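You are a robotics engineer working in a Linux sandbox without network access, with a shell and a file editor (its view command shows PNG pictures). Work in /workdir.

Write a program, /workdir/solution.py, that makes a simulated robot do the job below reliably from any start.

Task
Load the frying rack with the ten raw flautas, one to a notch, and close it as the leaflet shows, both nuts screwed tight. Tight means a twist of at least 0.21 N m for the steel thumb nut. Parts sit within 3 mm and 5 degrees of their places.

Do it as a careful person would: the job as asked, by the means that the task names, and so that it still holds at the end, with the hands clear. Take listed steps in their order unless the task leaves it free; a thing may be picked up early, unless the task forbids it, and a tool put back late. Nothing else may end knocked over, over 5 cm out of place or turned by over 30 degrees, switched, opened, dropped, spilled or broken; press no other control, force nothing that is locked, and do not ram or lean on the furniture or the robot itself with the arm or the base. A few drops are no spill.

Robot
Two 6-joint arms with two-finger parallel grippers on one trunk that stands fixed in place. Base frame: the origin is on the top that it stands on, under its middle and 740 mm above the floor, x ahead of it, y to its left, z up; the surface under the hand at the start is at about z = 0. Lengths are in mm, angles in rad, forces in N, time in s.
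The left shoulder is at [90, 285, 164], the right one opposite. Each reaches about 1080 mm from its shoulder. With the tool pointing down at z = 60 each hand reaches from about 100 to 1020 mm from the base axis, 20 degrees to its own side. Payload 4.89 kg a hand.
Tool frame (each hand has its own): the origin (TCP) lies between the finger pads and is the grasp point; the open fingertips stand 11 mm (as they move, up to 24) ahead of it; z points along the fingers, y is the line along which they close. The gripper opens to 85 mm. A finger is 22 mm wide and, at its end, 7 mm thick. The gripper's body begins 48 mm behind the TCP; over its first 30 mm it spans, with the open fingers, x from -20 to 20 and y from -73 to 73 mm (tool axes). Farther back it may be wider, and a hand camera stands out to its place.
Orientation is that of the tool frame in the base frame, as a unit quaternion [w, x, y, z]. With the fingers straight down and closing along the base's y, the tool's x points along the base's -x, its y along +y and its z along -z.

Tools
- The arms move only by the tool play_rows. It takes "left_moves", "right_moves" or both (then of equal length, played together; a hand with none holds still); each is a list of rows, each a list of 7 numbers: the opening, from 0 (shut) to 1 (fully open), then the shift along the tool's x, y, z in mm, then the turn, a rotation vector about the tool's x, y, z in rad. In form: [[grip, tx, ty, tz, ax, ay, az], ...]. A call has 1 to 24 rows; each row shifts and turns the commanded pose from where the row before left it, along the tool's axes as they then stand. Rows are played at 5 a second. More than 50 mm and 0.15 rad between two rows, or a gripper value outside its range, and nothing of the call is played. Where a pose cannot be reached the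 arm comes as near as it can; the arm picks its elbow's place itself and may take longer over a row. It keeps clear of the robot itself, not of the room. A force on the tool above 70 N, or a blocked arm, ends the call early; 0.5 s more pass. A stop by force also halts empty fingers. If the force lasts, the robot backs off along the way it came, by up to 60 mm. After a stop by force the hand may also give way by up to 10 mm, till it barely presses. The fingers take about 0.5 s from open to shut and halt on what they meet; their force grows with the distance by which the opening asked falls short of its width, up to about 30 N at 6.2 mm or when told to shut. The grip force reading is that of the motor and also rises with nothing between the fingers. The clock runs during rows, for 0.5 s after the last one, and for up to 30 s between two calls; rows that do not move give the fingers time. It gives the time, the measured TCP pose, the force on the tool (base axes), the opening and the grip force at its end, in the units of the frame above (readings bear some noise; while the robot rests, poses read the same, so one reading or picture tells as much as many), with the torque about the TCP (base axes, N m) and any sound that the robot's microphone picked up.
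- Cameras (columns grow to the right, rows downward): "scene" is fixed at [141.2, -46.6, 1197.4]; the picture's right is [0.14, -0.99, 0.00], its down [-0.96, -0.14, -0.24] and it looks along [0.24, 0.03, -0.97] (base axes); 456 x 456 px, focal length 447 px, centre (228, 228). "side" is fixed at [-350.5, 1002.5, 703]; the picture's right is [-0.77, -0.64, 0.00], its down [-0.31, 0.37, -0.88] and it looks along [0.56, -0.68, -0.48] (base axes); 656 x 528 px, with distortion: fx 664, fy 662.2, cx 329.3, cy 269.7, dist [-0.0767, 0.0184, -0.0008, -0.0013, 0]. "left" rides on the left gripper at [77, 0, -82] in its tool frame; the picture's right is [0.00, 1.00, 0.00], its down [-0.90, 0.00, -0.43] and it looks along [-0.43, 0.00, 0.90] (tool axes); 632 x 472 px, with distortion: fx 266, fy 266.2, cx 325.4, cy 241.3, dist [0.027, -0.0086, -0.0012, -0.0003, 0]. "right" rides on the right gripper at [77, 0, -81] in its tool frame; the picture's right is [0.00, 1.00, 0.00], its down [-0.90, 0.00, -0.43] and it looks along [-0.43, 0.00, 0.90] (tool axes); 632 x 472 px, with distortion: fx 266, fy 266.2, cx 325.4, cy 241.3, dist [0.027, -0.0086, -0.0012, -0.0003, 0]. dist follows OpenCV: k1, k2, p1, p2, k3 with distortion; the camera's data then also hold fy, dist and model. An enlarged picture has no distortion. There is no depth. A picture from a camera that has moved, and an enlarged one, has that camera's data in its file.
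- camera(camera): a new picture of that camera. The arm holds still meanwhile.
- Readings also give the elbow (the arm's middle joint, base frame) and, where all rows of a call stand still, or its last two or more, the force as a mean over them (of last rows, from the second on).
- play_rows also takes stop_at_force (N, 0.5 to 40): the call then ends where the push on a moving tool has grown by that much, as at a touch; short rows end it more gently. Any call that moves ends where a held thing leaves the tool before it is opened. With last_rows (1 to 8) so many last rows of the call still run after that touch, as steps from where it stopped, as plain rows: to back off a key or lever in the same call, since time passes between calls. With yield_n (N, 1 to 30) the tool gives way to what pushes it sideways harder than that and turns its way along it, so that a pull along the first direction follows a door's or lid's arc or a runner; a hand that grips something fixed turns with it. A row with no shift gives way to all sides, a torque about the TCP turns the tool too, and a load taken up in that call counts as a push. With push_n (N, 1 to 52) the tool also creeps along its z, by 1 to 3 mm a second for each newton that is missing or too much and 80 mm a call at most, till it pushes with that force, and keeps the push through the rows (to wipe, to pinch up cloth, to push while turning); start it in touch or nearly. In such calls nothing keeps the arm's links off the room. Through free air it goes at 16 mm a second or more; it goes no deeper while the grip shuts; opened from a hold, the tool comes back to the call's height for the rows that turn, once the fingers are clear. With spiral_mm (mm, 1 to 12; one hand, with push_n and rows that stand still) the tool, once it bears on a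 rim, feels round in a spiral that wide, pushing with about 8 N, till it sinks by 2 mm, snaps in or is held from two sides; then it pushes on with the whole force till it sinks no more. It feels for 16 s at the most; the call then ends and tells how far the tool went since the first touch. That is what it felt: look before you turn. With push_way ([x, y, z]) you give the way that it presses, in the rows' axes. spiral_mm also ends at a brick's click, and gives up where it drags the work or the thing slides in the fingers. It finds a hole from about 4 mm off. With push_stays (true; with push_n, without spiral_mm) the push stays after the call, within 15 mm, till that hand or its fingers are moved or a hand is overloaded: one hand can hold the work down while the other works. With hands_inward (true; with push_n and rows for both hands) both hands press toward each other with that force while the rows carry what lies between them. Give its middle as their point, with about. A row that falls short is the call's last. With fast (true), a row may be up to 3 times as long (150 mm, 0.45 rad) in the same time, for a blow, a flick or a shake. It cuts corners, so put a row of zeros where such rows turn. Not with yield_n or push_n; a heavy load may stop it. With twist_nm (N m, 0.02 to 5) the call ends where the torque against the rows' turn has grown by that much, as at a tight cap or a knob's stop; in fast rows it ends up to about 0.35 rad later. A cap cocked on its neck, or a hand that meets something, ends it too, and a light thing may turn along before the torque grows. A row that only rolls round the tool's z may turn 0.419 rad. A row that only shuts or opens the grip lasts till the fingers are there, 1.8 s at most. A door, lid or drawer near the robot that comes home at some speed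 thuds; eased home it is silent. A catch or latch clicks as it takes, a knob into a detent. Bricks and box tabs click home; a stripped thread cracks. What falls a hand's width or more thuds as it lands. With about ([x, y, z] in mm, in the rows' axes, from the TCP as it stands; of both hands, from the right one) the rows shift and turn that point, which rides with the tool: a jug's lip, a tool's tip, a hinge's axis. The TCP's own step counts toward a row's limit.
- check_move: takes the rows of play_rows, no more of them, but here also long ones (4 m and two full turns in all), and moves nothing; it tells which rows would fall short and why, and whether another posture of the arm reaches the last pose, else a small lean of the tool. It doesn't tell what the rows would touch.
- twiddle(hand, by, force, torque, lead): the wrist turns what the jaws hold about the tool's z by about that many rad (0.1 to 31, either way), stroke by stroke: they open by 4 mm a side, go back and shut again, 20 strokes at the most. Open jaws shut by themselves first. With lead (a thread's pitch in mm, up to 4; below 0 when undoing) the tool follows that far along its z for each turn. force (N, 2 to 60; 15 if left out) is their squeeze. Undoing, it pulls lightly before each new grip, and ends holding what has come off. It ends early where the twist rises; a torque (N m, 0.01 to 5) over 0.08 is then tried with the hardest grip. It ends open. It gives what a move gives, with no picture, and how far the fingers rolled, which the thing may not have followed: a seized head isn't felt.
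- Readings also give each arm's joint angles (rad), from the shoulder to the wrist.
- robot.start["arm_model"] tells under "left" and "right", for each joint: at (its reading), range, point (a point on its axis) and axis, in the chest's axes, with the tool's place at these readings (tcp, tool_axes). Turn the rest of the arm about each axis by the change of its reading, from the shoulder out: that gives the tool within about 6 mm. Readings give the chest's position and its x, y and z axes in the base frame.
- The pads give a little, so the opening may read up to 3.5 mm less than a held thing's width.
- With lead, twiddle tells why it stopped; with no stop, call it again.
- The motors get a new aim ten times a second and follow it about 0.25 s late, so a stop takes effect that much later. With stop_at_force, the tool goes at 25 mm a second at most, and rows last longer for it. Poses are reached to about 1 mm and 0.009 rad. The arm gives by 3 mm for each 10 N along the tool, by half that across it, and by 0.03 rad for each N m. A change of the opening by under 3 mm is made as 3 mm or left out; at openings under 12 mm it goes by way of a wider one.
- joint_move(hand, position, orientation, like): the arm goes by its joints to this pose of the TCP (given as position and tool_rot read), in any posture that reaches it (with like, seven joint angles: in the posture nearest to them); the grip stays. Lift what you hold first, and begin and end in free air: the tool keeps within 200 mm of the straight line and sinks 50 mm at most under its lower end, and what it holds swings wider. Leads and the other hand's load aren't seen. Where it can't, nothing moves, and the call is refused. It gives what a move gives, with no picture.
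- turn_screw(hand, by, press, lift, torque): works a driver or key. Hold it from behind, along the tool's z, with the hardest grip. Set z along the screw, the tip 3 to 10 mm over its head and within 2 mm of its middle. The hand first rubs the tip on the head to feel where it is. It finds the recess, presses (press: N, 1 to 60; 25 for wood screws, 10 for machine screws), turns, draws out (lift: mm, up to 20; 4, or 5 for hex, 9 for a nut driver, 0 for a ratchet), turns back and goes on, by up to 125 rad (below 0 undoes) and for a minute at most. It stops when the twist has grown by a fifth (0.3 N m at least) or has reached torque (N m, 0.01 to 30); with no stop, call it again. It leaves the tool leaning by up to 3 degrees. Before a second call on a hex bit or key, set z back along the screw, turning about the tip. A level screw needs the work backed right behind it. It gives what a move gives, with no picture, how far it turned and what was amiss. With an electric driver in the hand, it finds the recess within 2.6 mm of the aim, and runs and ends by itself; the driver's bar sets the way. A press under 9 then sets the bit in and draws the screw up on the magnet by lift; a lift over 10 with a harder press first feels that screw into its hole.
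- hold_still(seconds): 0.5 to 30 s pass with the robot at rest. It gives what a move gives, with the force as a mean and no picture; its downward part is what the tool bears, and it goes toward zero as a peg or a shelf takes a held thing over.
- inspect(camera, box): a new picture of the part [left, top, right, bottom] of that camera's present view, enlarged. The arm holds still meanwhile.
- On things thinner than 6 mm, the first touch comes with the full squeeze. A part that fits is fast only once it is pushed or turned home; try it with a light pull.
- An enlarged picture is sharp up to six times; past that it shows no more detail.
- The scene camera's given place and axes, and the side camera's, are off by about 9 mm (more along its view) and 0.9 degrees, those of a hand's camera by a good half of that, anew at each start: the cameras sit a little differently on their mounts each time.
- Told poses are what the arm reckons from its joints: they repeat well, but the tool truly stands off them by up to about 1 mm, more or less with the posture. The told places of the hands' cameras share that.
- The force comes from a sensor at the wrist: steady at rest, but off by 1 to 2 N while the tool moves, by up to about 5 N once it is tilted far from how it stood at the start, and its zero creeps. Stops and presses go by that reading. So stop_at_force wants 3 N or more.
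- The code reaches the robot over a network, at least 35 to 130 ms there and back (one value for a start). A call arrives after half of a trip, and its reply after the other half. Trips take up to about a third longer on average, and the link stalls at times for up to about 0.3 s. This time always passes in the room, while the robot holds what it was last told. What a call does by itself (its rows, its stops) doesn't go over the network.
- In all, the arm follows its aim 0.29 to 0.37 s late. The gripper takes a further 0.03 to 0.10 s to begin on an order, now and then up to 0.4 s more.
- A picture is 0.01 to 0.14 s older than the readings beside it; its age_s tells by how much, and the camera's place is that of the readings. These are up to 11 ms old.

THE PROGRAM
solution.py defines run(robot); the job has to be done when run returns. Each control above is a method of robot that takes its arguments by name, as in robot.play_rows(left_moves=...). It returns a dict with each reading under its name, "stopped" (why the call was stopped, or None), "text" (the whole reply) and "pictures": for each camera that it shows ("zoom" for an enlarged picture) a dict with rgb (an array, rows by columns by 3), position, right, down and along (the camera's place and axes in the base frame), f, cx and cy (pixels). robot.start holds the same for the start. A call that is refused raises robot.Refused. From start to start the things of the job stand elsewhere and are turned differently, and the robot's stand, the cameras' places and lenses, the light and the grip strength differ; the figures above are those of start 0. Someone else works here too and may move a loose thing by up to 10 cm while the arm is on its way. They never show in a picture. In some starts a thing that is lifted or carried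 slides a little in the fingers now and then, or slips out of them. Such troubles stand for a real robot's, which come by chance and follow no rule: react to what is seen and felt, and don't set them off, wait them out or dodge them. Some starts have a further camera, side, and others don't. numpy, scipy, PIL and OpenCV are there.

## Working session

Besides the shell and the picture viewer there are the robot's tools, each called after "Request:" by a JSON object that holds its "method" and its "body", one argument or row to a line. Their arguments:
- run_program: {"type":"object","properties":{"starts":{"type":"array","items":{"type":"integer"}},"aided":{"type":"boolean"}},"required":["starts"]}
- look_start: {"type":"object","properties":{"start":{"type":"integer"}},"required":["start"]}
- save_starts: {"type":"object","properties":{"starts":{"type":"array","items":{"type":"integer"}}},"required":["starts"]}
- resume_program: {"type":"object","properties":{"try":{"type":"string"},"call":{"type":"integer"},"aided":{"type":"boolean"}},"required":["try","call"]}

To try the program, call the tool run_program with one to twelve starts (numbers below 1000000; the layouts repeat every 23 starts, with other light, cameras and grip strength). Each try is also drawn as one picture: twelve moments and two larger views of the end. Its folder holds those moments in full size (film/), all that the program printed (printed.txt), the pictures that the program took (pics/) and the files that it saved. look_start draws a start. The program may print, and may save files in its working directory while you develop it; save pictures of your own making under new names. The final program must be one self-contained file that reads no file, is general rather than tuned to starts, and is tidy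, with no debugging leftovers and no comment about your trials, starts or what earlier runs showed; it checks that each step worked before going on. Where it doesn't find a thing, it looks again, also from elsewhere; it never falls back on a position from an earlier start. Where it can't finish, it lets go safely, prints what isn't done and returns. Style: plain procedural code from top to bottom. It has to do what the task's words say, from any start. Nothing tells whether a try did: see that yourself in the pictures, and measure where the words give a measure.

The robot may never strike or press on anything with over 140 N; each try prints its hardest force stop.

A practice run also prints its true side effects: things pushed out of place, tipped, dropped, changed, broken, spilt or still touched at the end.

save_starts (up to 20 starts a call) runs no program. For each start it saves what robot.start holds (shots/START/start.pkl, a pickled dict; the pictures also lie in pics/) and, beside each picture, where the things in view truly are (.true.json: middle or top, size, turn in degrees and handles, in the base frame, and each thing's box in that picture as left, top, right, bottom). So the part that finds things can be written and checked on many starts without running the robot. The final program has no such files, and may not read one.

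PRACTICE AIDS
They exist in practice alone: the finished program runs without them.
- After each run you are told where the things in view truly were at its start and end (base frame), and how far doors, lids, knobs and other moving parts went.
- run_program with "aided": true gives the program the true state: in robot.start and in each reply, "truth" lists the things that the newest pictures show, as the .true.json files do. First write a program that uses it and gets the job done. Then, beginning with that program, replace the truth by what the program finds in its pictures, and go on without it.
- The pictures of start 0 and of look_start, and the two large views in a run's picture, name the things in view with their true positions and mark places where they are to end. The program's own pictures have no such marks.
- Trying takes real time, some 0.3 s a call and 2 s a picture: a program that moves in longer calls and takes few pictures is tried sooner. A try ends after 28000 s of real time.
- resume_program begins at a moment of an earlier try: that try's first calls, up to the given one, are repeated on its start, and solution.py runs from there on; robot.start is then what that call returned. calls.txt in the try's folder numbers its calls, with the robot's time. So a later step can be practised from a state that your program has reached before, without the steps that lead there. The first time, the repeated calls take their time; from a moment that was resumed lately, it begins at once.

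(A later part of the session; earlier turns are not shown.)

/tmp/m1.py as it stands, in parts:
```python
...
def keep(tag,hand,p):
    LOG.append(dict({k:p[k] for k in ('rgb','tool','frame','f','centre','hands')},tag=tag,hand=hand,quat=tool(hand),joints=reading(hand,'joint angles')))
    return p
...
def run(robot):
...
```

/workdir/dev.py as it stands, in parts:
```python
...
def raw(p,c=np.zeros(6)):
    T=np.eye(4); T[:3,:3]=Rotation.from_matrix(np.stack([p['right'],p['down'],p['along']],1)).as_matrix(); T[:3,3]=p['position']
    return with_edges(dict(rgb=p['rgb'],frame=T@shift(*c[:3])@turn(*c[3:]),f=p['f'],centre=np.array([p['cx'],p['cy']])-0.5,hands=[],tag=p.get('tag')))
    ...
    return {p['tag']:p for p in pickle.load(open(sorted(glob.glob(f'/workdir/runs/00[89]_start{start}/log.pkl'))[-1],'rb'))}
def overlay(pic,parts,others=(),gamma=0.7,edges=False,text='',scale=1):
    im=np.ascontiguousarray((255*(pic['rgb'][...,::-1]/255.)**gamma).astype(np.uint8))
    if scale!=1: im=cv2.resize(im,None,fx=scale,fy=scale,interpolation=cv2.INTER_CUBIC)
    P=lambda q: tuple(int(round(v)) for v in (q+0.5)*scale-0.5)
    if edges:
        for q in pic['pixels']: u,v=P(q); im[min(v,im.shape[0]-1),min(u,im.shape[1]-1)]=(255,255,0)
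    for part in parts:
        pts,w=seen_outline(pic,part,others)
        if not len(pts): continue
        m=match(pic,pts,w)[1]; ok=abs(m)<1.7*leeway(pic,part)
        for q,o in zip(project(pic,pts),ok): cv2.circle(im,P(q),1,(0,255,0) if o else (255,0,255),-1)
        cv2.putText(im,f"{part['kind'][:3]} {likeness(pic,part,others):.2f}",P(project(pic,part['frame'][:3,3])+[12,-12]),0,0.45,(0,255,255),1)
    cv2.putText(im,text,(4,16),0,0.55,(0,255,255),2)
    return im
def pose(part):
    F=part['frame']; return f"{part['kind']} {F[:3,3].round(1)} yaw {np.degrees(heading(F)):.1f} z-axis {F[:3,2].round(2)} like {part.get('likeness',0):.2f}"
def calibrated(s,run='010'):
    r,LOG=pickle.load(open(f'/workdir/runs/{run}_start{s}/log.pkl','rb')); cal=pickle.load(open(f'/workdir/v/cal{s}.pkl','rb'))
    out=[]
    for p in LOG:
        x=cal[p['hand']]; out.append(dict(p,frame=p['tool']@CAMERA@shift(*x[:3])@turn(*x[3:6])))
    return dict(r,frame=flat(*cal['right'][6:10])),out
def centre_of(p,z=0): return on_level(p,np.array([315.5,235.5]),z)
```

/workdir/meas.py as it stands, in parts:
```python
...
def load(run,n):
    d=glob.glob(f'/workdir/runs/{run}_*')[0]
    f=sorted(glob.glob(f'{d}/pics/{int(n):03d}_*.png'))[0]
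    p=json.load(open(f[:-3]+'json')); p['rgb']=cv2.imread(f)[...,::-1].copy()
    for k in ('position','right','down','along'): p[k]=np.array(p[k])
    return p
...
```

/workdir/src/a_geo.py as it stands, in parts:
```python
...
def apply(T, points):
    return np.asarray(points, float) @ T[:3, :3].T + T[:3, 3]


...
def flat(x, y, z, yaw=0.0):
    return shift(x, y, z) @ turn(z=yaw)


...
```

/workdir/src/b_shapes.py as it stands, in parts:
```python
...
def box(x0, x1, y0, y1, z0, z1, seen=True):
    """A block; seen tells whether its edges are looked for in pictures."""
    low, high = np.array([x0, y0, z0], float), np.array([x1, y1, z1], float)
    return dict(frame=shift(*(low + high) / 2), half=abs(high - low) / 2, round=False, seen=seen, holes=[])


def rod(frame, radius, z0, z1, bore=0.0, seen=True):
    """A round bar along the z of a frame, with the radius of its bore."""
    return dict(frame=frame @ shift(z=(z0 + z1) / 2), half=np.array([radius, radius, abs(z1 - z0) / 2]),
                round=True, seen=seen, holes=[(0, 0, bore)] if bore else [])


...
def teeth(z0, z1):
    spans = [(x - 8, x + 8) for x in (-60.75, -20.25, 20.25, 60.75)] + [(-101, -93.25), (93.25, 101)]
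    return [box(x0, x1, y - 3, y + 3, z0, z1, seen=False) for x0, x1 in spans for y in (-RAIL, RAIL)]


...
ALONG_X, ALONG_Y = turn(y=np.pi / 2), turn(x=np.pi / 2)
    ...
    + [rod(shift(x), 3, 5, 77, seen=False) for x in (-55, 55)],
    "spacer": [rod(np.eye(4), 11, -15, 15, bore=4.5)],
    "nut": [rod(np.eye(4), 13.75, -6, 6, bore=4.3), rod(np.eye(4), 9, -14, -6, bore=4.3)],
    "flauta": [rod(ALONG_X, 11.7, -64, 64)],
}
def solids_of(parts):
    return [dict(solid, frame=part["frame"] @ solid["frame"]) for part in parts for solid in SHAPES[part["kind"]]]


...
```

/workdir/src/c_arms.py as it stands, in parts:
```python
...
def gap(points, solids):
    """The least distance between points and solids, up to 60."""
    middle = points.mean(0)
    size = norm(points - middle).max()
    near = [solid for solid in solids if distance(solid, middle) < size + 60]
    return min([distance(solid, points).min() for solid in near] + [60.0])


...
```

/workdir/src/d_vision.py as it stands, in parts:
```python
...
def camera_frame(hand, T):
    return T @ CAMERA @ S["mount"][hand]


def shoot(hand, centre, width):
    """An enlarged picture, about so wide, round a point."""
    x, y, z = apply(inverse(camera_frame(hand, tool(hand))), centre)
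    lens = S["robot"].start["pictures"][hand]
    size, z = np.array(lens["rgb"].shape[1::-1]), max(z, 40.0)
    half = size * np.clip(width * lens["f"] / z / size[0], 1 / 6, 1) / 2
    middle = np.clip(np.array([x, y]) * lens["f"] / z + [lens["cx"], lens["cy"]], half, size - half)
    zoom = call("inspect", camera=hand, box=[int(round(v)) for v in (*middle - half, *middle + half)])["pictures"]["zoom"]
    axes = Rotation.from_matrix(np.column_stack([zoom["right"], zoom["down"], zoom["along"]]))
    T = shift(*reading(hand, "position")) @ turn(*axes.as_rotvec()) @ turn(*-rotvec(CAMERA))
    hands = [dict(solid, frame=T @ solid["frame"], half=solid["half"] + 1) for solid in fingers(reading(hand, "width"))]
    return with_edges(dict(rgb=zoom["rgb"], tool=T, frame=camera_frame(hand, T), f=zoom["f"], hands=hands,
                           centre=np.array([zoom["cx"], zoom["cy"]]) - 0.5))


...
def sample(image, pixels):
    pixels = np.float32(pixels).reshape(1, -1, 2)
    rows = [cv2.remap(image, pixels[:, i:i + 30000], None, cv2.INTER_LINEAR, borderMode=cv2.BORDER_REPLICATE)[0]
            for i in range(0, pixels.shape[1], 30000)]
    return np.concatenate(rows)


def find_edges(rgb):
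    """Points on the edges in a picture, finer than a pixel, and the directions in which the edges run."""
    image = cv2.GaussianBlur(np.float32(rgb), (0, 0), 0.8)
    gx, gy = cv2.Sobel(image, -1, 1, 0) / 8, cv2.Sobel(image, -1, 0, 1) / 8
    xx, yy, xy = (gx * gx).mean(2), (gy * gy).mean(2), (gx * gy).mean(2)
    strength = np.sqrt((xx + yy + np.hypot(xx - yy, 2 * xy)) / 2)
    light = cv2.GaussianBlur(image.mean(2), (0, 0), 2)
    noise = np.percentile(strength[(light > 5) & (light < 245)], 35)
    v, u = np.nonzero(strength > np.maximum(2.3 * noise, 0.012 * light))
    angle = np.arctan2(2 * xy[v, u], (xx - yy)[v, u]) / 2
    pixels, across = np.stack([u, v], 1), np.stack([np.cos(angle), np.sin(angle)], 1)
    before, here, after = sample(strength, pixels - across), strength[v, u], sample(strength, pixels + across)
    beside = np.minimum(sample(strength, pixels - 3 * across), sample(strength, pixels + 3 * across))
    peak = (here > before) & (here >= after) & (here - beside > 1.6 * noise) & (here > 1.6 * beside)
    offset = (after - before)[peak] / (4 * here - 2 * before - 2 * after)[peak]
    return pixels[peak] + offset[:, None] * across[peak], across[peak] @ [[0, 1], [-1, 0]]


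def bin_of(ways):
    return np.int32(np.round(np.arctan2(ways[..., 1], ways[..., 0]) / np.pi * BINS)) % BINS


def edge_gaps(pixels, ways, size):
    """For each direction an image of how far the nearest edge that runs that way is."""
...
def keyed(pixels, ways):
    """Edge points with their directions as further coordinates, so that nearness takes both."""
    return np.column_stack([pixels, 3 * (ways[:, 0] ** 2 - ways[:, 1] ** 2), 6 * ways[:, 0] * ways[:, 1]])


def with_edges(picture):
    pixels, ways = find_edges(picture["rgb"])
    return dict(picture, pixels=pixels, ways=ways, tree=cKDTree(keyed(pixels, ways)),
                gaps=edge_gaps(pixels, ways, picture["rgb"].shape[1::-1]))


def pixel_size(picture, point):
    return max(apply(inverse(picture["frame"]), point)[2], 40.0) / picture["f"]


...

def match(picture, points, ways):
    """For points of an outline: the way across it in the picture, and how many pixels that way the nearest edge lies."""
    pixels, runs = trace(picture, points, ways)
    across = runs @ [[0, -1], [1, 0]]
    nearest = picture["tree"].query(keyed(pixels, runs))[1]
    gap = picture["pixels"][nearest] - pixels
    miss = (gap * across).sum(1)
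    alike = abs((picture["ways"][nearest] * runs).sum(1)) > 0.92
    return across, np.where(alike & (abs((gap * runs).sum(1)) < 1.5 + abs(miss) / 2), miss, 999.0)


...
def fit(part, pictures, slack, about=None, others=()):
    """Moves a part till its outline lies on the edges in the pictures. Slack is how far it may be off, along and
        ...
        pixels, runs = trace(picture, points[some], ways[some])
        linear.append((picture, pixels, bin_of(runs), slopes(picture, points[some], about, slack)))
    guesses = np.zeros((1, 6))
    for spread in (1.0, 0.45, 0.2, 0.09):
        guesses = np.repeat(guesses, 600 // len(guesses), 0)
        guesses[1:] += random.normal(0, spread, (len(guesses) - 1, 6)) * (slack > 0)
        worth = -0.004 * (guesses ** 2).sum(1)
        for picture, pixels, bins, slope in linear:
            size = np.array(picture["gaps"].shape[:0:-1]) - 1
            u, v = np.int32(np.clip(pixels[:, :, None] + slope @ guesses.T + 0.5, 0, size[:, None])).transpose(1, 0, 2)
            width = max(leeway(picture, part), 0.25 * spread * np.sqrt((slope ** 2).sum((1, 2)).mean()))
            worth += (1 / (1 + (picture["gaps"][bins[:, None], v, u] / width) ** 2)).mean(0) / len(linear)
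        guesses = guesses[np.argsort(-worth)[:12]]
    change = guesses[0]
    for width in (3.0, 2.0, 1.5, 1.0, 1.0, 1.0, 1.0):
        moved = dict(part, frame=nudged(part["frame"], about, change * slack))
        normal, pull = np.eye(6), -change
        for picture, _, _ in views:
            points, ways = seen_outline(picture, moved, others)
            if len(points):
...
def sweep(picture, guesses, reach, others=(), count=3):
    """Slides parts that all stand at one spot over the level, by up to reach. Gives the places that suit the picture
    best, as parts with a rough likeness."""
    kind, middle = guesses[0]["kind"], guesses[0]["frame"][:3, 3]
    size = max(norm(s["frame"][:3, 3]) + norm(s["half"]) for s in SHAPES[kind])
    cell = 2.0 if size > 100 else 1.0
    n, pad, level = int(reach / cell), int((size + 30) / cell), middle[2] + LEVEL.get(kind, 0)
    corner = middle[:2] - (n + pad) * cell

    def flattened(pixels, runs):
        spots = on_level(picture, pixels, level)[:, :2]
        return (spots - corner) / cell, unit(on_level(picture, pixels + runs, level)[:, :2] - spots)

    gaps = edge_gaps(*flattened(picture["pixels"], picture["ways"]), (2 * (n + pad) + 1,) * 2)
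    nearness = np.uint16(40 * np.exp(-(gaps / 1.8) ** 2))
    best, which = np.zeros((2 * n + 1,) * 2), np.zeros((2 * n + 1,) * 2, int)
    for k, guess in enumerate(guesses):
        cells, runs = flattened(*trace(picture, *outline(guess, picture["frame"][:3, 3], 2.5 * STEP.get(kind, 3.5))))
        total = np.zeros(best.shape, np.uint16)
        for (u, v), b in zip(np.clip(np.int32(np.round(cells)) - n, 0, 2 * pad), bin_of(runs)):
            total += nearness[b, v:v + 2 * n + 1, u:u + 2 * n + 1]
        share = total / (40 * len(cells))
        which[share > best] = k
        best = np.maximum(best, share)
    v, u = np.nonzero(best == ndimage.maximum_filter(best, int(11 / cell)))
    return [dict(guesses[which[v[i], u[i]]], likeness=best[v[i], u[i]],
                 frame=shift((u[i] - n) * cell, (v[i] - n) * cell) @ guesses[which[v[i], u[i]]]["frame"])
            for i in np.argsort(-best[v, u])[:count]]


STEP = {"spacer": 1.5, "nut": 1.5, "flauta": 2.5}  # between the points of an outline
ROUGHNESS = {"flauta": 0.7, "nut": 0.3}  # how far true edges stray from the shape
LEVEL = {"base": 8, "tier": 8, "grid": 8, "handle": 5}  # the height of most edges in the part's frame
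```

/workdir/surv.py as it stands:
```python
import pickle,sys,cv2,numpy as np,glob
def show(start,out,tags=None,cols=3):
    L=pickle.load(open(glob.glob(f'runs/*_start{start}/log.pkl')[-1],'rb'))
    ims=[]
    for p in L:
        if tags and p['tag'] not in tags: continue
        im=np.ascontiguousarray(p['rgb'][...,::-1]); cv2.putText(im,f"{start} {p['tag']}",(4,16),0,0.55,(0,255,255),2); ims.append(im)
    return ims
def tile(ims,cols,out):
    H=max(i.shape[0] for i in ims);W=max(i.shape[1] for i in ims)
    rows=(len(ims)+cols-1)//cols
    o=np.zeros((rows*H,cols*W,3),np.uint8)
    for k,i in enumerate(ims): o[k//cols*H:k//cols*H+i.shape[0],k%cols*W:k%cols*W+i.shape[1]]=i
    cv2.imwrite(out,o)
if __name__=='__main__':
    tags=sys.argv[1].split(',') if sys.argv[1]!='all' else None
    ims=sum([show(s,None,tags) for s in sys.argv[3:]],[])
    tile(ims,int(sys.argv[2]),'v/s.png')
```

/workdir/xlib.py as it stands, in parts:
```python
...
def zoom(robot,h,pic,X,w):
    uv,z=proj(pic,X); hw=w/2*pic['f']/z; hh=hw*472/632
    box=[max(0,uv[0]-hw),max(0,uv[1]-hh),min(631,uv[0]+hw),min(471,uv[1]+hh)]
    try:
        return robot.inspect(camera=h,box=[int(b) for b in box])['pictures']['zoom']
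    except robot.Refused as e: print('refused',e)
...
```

View /workdir/v/m.png

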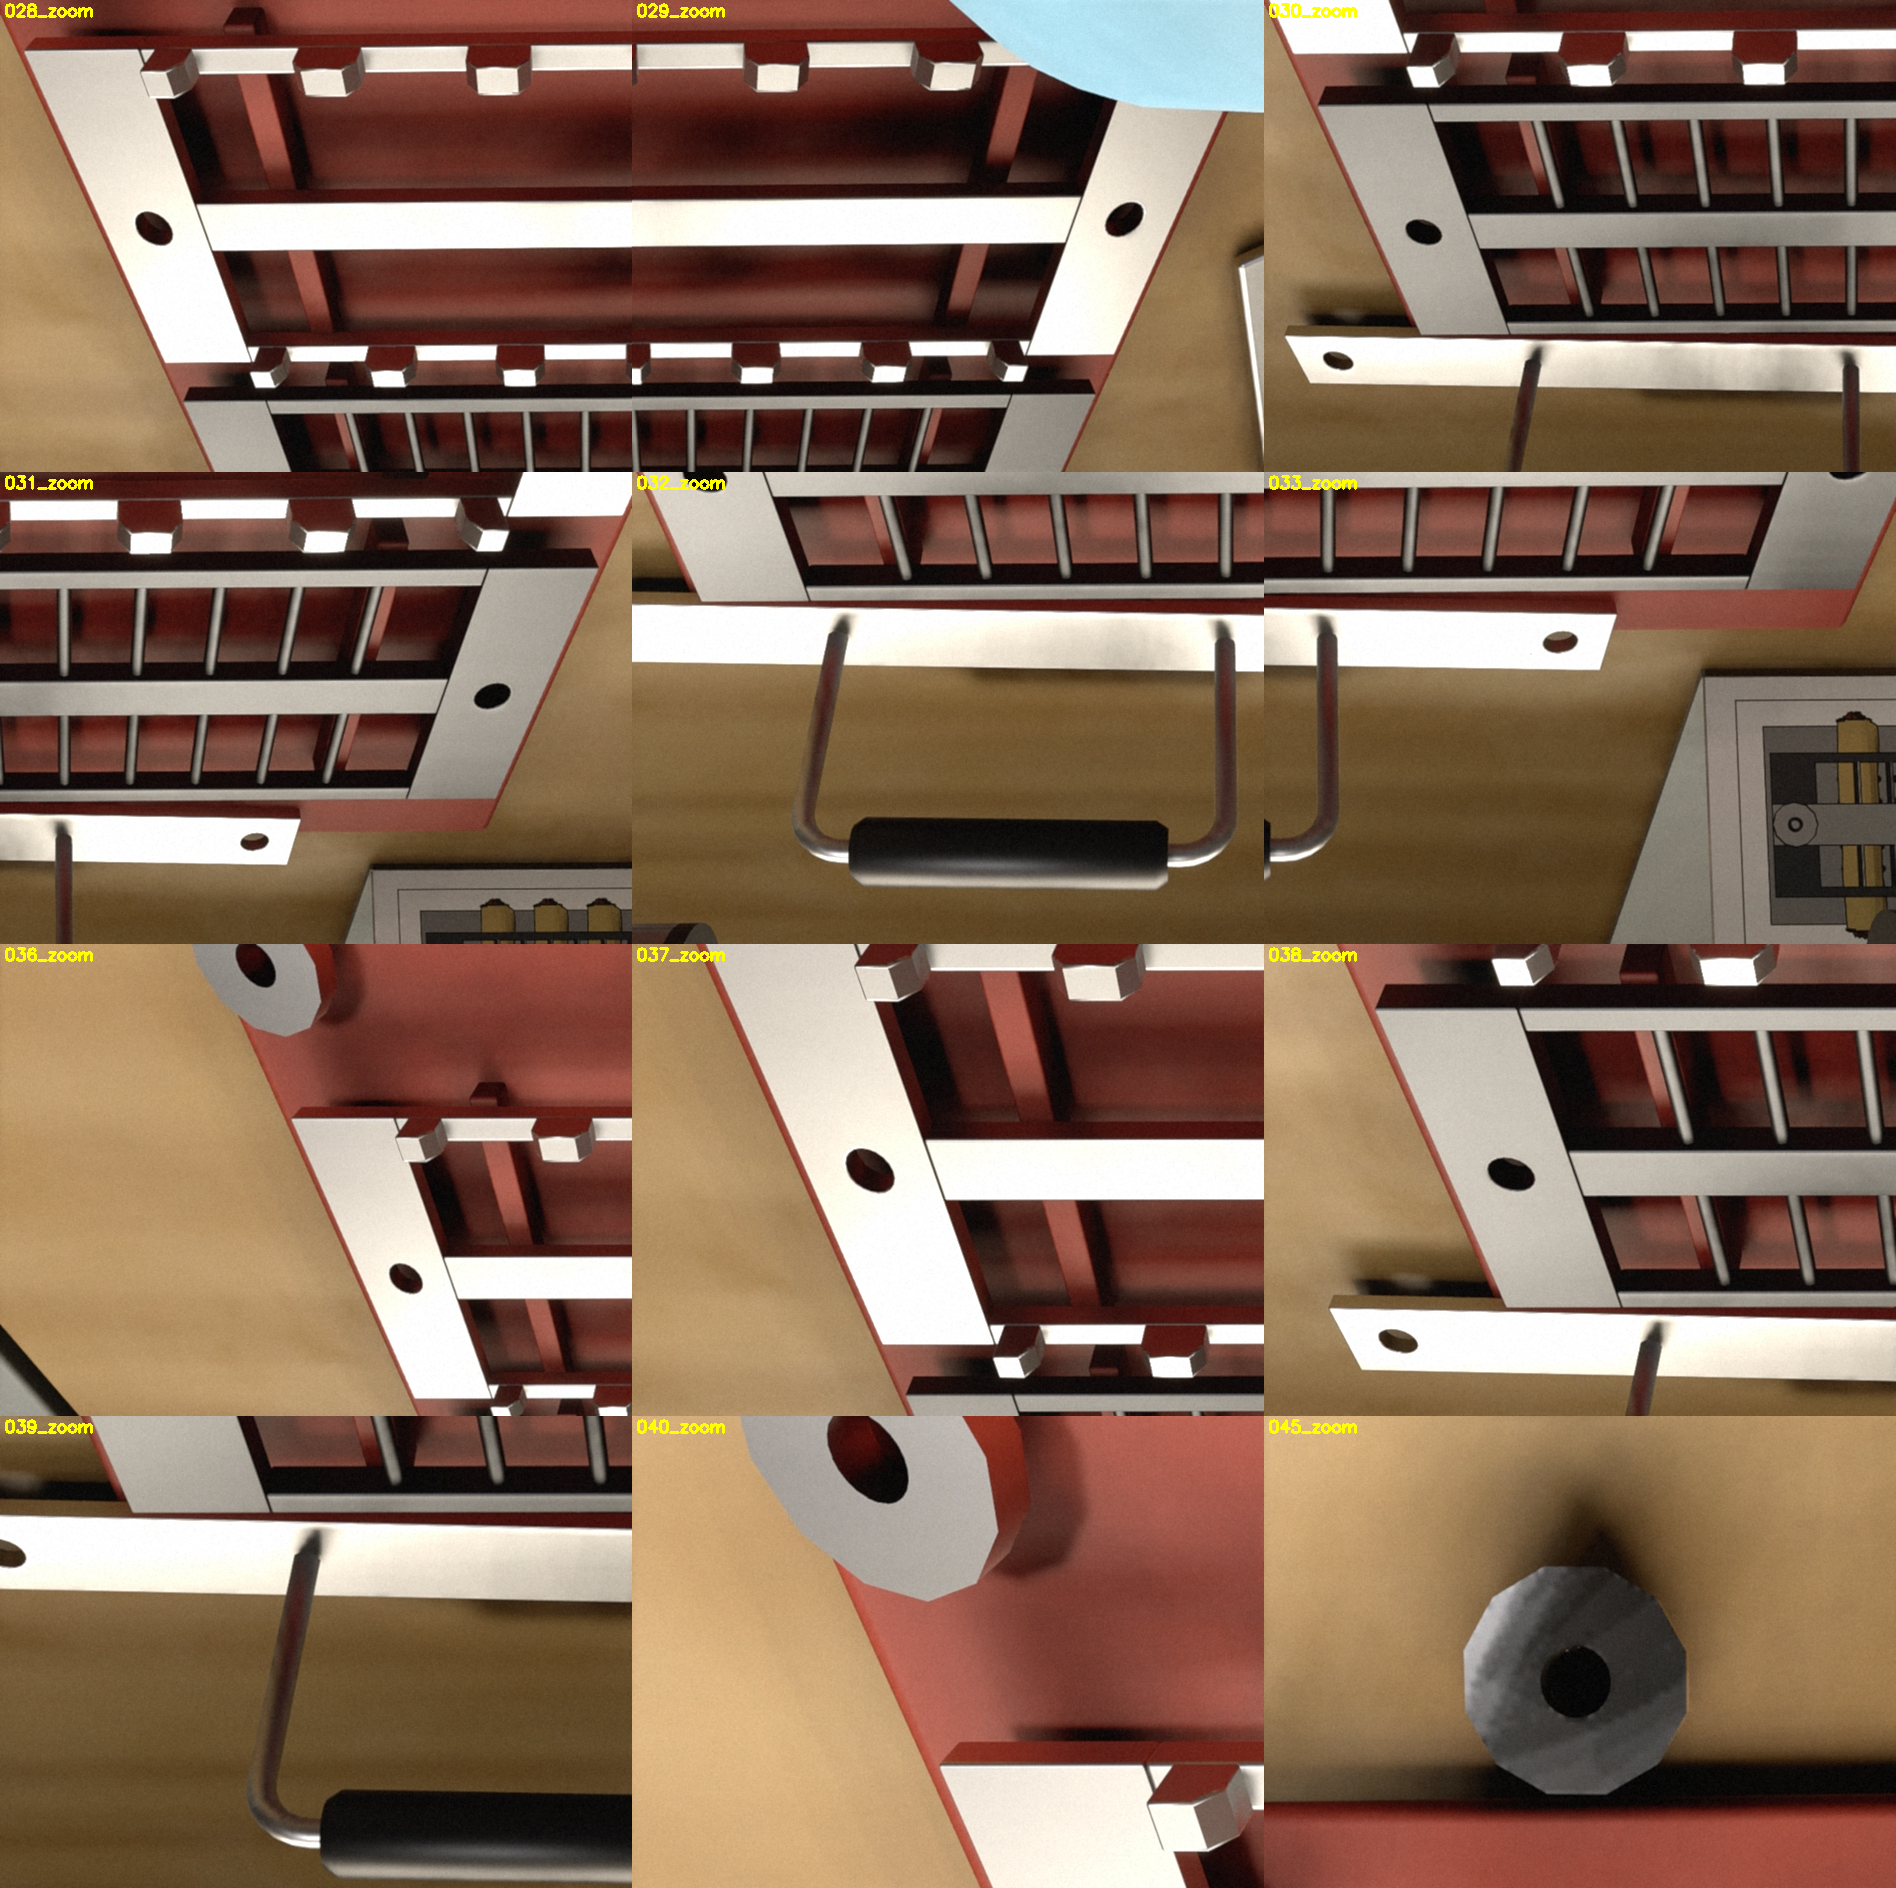

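```bash
cd /workdir; cat > /tmp/t7.py <<'E'
exec(open('/workdir/dev.py').read())
ims=[]
for s in (108,104,106):
    r,L=calibrated(s)
    p=with_edges([p for p in L if p['tag']=='F'][0]); found=[]; t0=time.time()
    for x in (290,430):
        for y in (160,300,440):
            found+=sweep(p,[dict(kind='flauta',frame=flat(x,y,19.5,a)) for a in np.arange(60)*np.pi/60],72,count=8)
    t1=time.time()
    fits=sorted((fit(k,[p],[3,3,0.5,0,0,0.04]) for k in found),key=lambda k:-k['likeness']); keep=[]
    for f in fits:
        if all(gap(apply(f['frame'],[[-50,0,0],[0,0,0],[50,0,0]]),solids_of([k]))>6 for k in keep): keep.append(f)
    print(s,t1-t0,time.time()-t1)
    for k in sorted(keep[:12],key=lambda k:(k['frame'][0,3]>360,-k['frame'][1,3])): print('   ',pose(k))
    ims.append(overlay(p,keep[:12],text=str(s)))
from meas import load
for n in (51,52,55):
    q=load('004',n); p=raw(q,np.load('v/c_left.npy')[:6]); c=centre_of(p,20); found=sweep(p,[dict(kind='flauta',frame=flat(c[0],c[1],19.5,a)) for a in np.arange(60)*np.pi/60],72,count=4)
    ims.append(overlay(p,[fit(k,[p],[3,3,0.5,0,0,0.04]) for k in found],edges=True))
tile(ims,3,'v/s.png')
E
python /tmp/t7.py
```

```text
108 0.3095214366912842 0.7859790325164795
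    flauta [285.5 373.6  19.5] yaw 1.7 z-axis [0. 0. 1.] like 0.67
    flauta [287.  326.6  19.5] yaw 1.7 z-axis [0. 0. 1.] like 0.64
    flauta [287.5 303.3  19.4] yaw 1.8 z-axis [0. 0. 1.] like 0.39
    flauta [288.5 279.7  19.4] yaw 1.7 z-axis [0. 0. 1.] like 0.63
    flauta [289.7 232.6  19.5] yaw 1.8 z-axis [0. 0. 1.] like 0.63
    flauta [290.9 185.5  19.5] yaw 1.8 z-axis [0. 0. 1.] like 0.57
    flauta [269.1  94.7  19.5] yaw -0.1 z-axis [0. 0. 1.] like 0.46
    flauta [430.9 377.7  19.5] yaw 1.5 z-axis [0. 0. 1.] like 0.63
    flauta [432.4 330.8  19.6] yaw 1.8 z-axis [0. 0. 1.] like 0.62
    flauta [433.7 283.8  19.6] yaw 1.8 z-axis [0. 0. 1.] like 0.63
    flauta [435.1 236.8  19.6] yaw 1.8 z-axis [0. 0. 1.] like 0.61
    flauta [436.2 189.7  19.7] yaw 1.9 z-axis [0. 0. 1.] like 0.61
104 0.2956993579864502 0.7554640769958496
    flauta [294.4 477.5  19.4] yaw 0.4 z-axis [0. 0. 1.] like 0.63
    flauta [294.5 430.4  19.4] yaw 0.9 z-axis [0. 0. 1.] like 0.60
    flauta [294.6 382.   19.5] yaw -2.0 z-axis [0. 0. 1.] like 0.56
    flauta [295.1 333.2  19.5] yaw 0.3 z-axis [0. 0. 1.] like 0.59
    flauta [295.4 289.8  19.6] yaw 0.5 z-axis [0. 0. 1.] like 0.59
    flauta [294.1 200.8  19.5] yaw 160.5 z-axis [0. 0. 1.] like 0.50
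    flauta [439.6 478.4  19.5] yaw -0.2 z-axis [0. 0. 1.] like 0.59
    flauta [439.9 430.7  19.5] yaw 178.3 z-axis [0. 0. 1.] like 0.62
    flauta [440.1 384.7  19.6] yaw 0.5 z-axis [0. 0. 1.] like 0.57
    flauta [440.  337.7  19.5] yaw 0.6 z-axis [0. 0. 1.] like 0.58
    flauta [440.5 290.7  19.6] yaw 0.5 z-axis [0. 0. 1.] like 0.59
    flauta [404.7 249.3  19.5] yaw 0.3 z-axis [0. 0. 1.] like 0.48
106 0.2888374328613281 0.7167935371398926
    flauta [274.3 468.3  19.4] yaw 2.3 z-axis [0. 0. 1.] like 0.64
    flauta [276.  421.3  19.4] yaw 2.4 z-axis [0. 0. 1.] like 0.61
    flauta [277.8 374.2  19.4] yaw 2.6 z-axis [0. 0. 1.] like 0.60
    flauta [279.5 327.5  19.5] yaw 2.3 z-axis [0. 0. 1.] like 0.61
    flauta [281.6 280.8  19.5] yaw 2.4 z-axis [0. 0. 1.] like 0.63
    flauta [276.3  81.8  19.6] yaw 0.1 z-axis [0. 0. 1.] like 0.56
    flauta [419.6 473.9  19.6] yaw 2.1 z-axis [0. 0. 1.] like 0.59
    flauta [421.3 427.   19.6] yaw 2.2 z-axis [0. 0. 1.] like 0.64
    flauta [423.  380.   19.5] yaw 2.0 z-axis [0. 0. 1.] like 0.64
    flauta [424.7 333.1  19.6] yaw 2.3 z-axis [0. 0. 1.] like 0.60
    flauta [426.5 286.3  19.6] yaw 2.3 z-axis [0. 0. 1.] like 0.64
    flauta [404.1 244.3  19.5] yaw 2.2 z-axis [0. 0. 1.] like 0.51
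```

View /workdir/v/s.png

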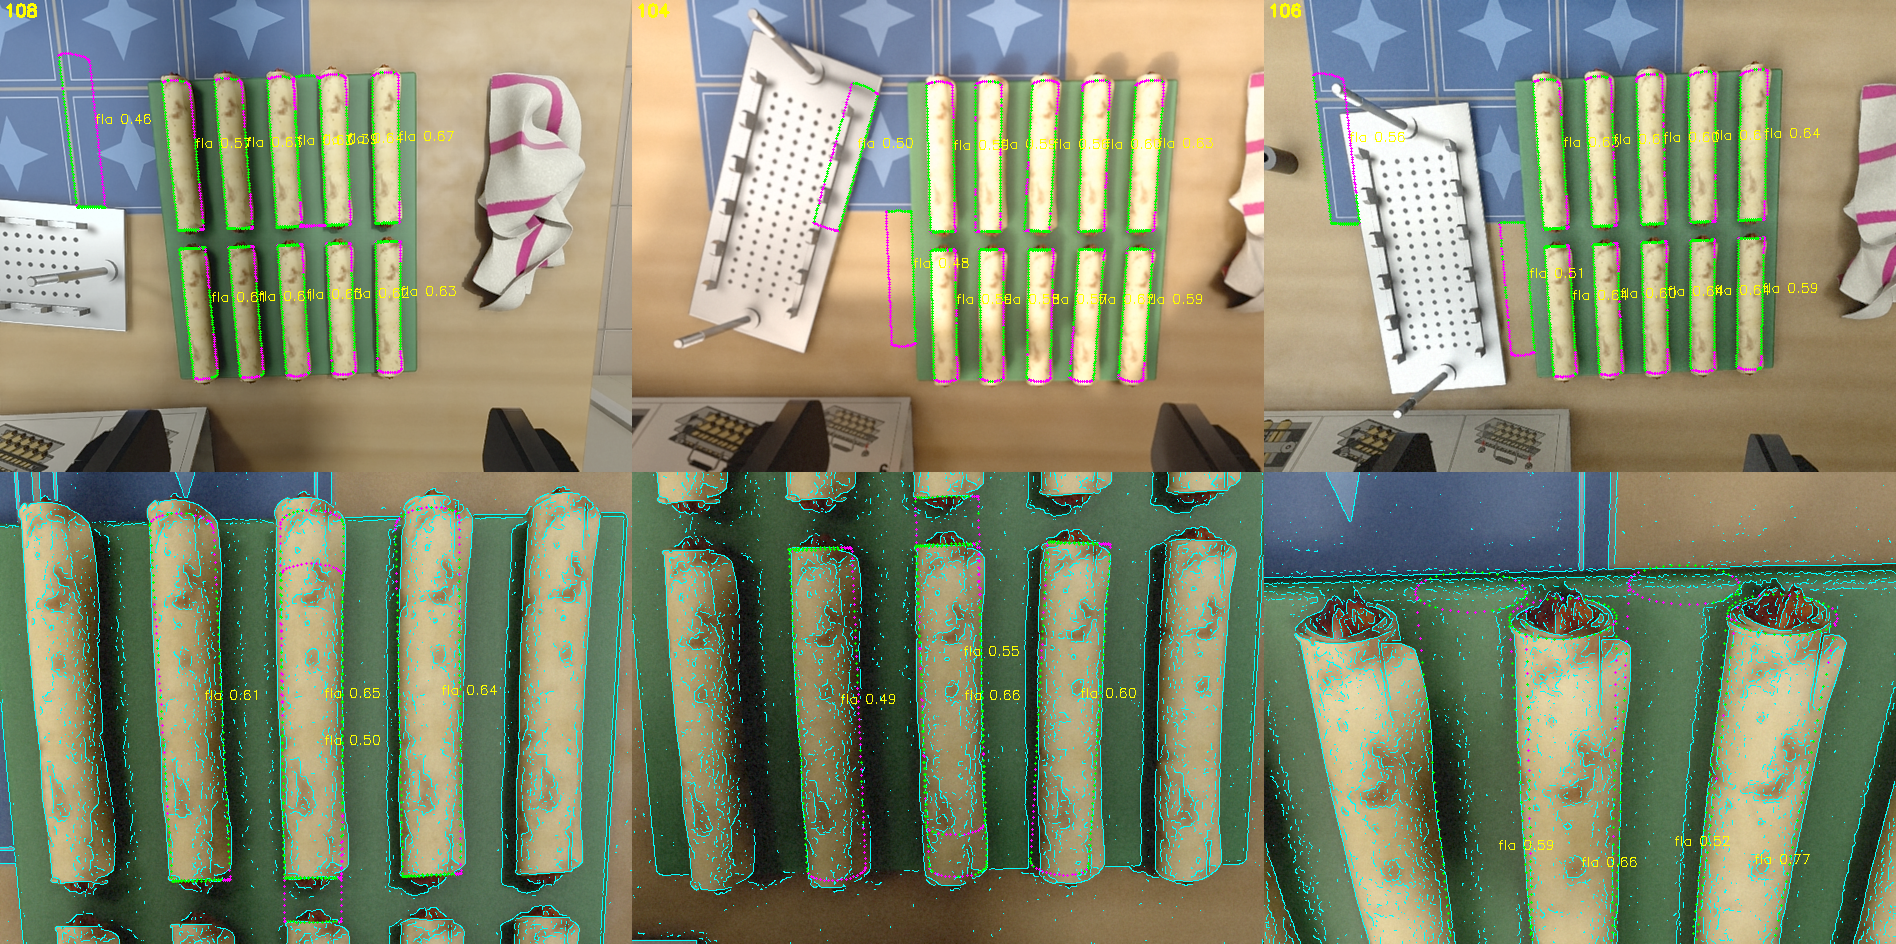

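```bash
cd /workdir; python - <<'E'
s=open('src/d_vision.py').read()
old=s[s.index('def find_edges('):s.index('def bin_of(')]
new='''def find_edges(rgb, by_colour):
    """Points on the edges in a picture, finer than a pixel, and the directions in which the edges run. By colour,
    shading and small spots are passed over."""
    blur = 1.5 if by_colour else 0.8
    image = cv2.GaussianBlur(np.float32(rgb), (0, 0), blur)
    light = cv2.GaussianBlur(image.mean(2), (0, 0), 2)
    if by_colour:
        image = np.log(image + 12) @ np.float32([[1, 0, 0], [-1, -1, 0.2], [0, 1, 0]])
    gx, gy = cv2.Sobel(image, -1, 1, 0) / 8, cv2.Sobel(image, -1, 0, 1) / 8
    xx, yy, xy = (gx * gx).mean(2), (gy * gy).mean(2), (gx * gy).mean(2)
    strength = np.sqrt((xx + yy + np.hypot(xx - yy, 2 * xy)) / 2)
    noise = np.percentile(strength[(light > 5) & (light < 245)], 35)
    v, u = np.nonzero(strength > np.maximum(2.3 * noise, 0.016 if by_colour else 0.012 * light))
    angle = np.arctan2(2 * xy[v, u], (xx - yy)[v, u]) / 2
    pixels, across = np.stack([u, v], 1), np.stack([np.cos(angle), np.sin(angle)], 1)
    before, here, after = sample(strength, pixels - across), strength[v, u], sample(strength, pixels + across)
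    beside = np.minimum(*(sample(strength, pixels + side * 3.5 * blur * across) for side in (-1, 1)))
    peak = (here > before) & (here >= after) & (here - beside > 1.6 * noise) & (here > 1.6 * beside)
    offset = (after - before)[peak] / (4 * here - 2 * before - 2 * after)[peak]
    return pixels[peak] + offset[:, None] * across[peak], across[peak] @ [[0, 1], [-1, 0]]


'''
s=s.replace(old,new)
old=s[s.index('def with_edges('):s.index('def pixel_size(')]
new='''def edges(picture, part):
    """The edges of a picture that suit a part; they are worked out once."""
    name = "colour edges" if part["kind"] == "flauta" else "edges"
    if name not in picture:
        pixels, ways = find_edges(picture["rgb"], name == "colour edges")
        picture[name] = dict(pixels=pixels, ways=ways, tree=cKDTree(keyed(pixels, ways)),
                             gaps=edge_gaps(pixels, ways, picture["rgb"].shape[1::-1]))
    return picture[name]


'''
s=s.replace(old,new)
s=s.replace('''    return with_edges(dict(rgb=zoom["rgb"], tool=T, frame=camera_frame(hand, T), f=zoom["f"], hands=hands,
                           centre=np.array([zoom["cx"], zoom["cy"]]) - 0.5))''','''    return dict(rgb=zoom["rgb"], tool=T, frame=camera_frame(hand, T), f=zoom["f"], hands=hands,
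                centre=np.array([zoom["cx"], zoom["cy"]]) - 0.5)''')
s=s.replace('''def match(picture, points, ways):''','''def match(picture, part, points, ways):''')
s=s.replace('''    across = runs @ [[0, -1], [1, 0]]
    nearest = picture["tree"].query(keyed(pixels, runs))[1]
    gap = picture["pixels"][nearest] - pixels
    miss = (gap * across).sum(1)
    alike = abs((picture["ways"][nearest] * runs).sum(1)) > 0.92
    return across, np.where(alike & (abs((gap * runs).sum(1)) < 1.5 + abs(miss) / 2), miss, 999.0)''','''    found, across = edges(picture, part), runs @ [[0, -1], [1, 0]]
    nearest = found["tree"].query(keyed(pixels, runs))[1]
    step = found["pixels"][nearest] - pixels
    miss = (step * across).sum(1)
    alike = abs((found["ways"][nearest] * runs).sum(1)) > 0.9
    return across, np.where(alike & (abs((step * runs).sum(1)) < 1.5 + abs(miss) / 2), miss, 999.0)''')
s=s.replace("match(picture, points, ways)","match(picture, part, points, ways)")
s=s.replace('''            size = np.array(picture["gaps"].shape[:0:-1]) - 1''','''            gaps, size = edges(picture, part)["gaps"], np.array(picture["rgb"].shape[1::-1]) - 1''')
s=s.replace('''(picture["gaps"][bins[:, None], v, u] / width)''','''(gaps[bins[:, None], v, u] / width)''')
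s=s.replace('''    gaps = edge_gaps(*flattened(picture["pixels"], picture["ways"]), (2 * (n + pad) + 1,) * 2)''','''    found = edges(picture, guesses[0])
    gaps = edge_gaps(*flattened(found["pixels"], found["ways"]), (2 * (n + pad) + 1,) * 2)''')
s=s.replace('"flauta": 0.7','"flauta": 1.2')
open('src/d_vision.py','w').write(s)
s=open('src/b_shapes.py').read()
s=s.replace('rod(ALONG_X, 11.7, -64, 64)','rod(ALONG_X, 12, -66, 66)')
s=s.replace('[(-101, -93.25), (93.25, 101)]','[(-109, -93.25), (93.25, 109)]')
s=s.replace('''    "spacer": [''','''    "tray": [box(-145, 145, -149, 149, 0, 8)],
    "board": [box(-143.5, 143.5, -124, 124, 0, 8)],
    "spacer": [''')
open('src/b_shapes.py','w').write(s)
s=open('dev.py').read()
s=s.replace("with_edges(dict(rgb","(dict(rgb").replace("match(pic,pts,w)","match(pic,part,pts,w)").replace("edges=False","show=None").replace("if edges:","if show:").replace("pic['pixels']","edges(pic,dict(kind=show))['pixels']")
open('dev.py','w').write(s)
s=open('/tmp/t7.py').read()
s=s.replace("with_edges(","(").replace("edges=True","show='flauta'").replace("text=str(s)","text=str(s),show='flauta'")
open('/tmp/t7.py','w').write(s)
E
python /tmp/t7.py | cut -c1-90 | head -27
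```

```text
108 0.3378622531890869 0.6931867599487305
    flauta [284.4 372.9  19.6] yaw 1.9 z-axis [0. 0. 1.] like 0.50
    flauta [285.7 326.1  19.6] yaw 1.5 z-axis [0. 0. 1.] like 0.49
    flauta [286.5 279.   19.7] yaw 1.9 z-axis [0. 0. 1.] like 0.58
    flauta [287.7 231.7  19.7] yaw 1.8 z-axis [0. 0. 1.] like 0.54
    flauta [289.1 185.   19.7] yaw 2.1 z-axis [0. 0. 1.] like 0.57
    flauta [266.2  98.6  19.5] yaw -0.0 z-axis [0. 0. 1.] like 0.48
    flauta [432.8 378.5  19.6] yaw 3.3 z-axis [0. 0. 1.] like 0.48
    flauta [433.9 330.2  19.6] yaw 2.0 z-axis [0. 0. 1.] like 0.47
    flauta [435.2 283.4  19.6] yaw 1.5 z-axis [0. 0. 1.] like 0.48
    flauta [436.2 235.9  19.6] yaw 2.1 z-axis [0. 0. 1.] like 0.53
    flauta [437.8 189.9  19.6] yaw 2.9 z-axis [0. 0. 1.] like 0.53
    flauta [406.  150.4  19.5] yaw 1.6 z-axis [0. 0. 1.] like 0.45
104 0.32120752334594727 0.6956768035888672
    flauta [292.5 477.5  19.6] yaw -179.7 z-axis [0. 0. 1.] like 0.59
    flauta [295.7 457.4  19.5] yaw 0.9 z-axis [0. 0. 1.] like 0.46
    flauta [292.6 432.6  19.6] yaw 2.1 z-axis [0. 0. 1.] like 0.57
    flauta [296.3 410.2  19.5] yaw 0.8 z-axis [0. 0. 1.] like 0.48
    flauta [292.8 385.7  19.6] yaw 1.9 z-axis [0. 0. 1.] like 0.54
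    flauta [292.8 336.3  19.7] yaw 0.9 z-axis [0. 0. 1.] like 0.52
    flauta [293.1 289.5  19.7] yaw 0.7 z-axis [0. 0. 1.] like 0.53
    flauta [440.7 478.6  19.6] yaw 179.5 z-axis [0. 0. 1.] like 0.56
    flauta [441.2 432.9  19.6] yaw 177.7 z-axis [0. 0. 1.] like 0.57
    flauta [441.3 385.9  19.6] yaw 177.7 z-axis [0. 0. 1.] like 0.57
    flauta [441.4 336.1  19.6] yaw 0.4 z-axis [0. 0. 1.] like 0.53
    flauta [406.4 249.6  19.5] yaw 0.3 z-axis [0. 0. 1.] like 0.47
106 0.3247344493865967 0.7399837970733643
```

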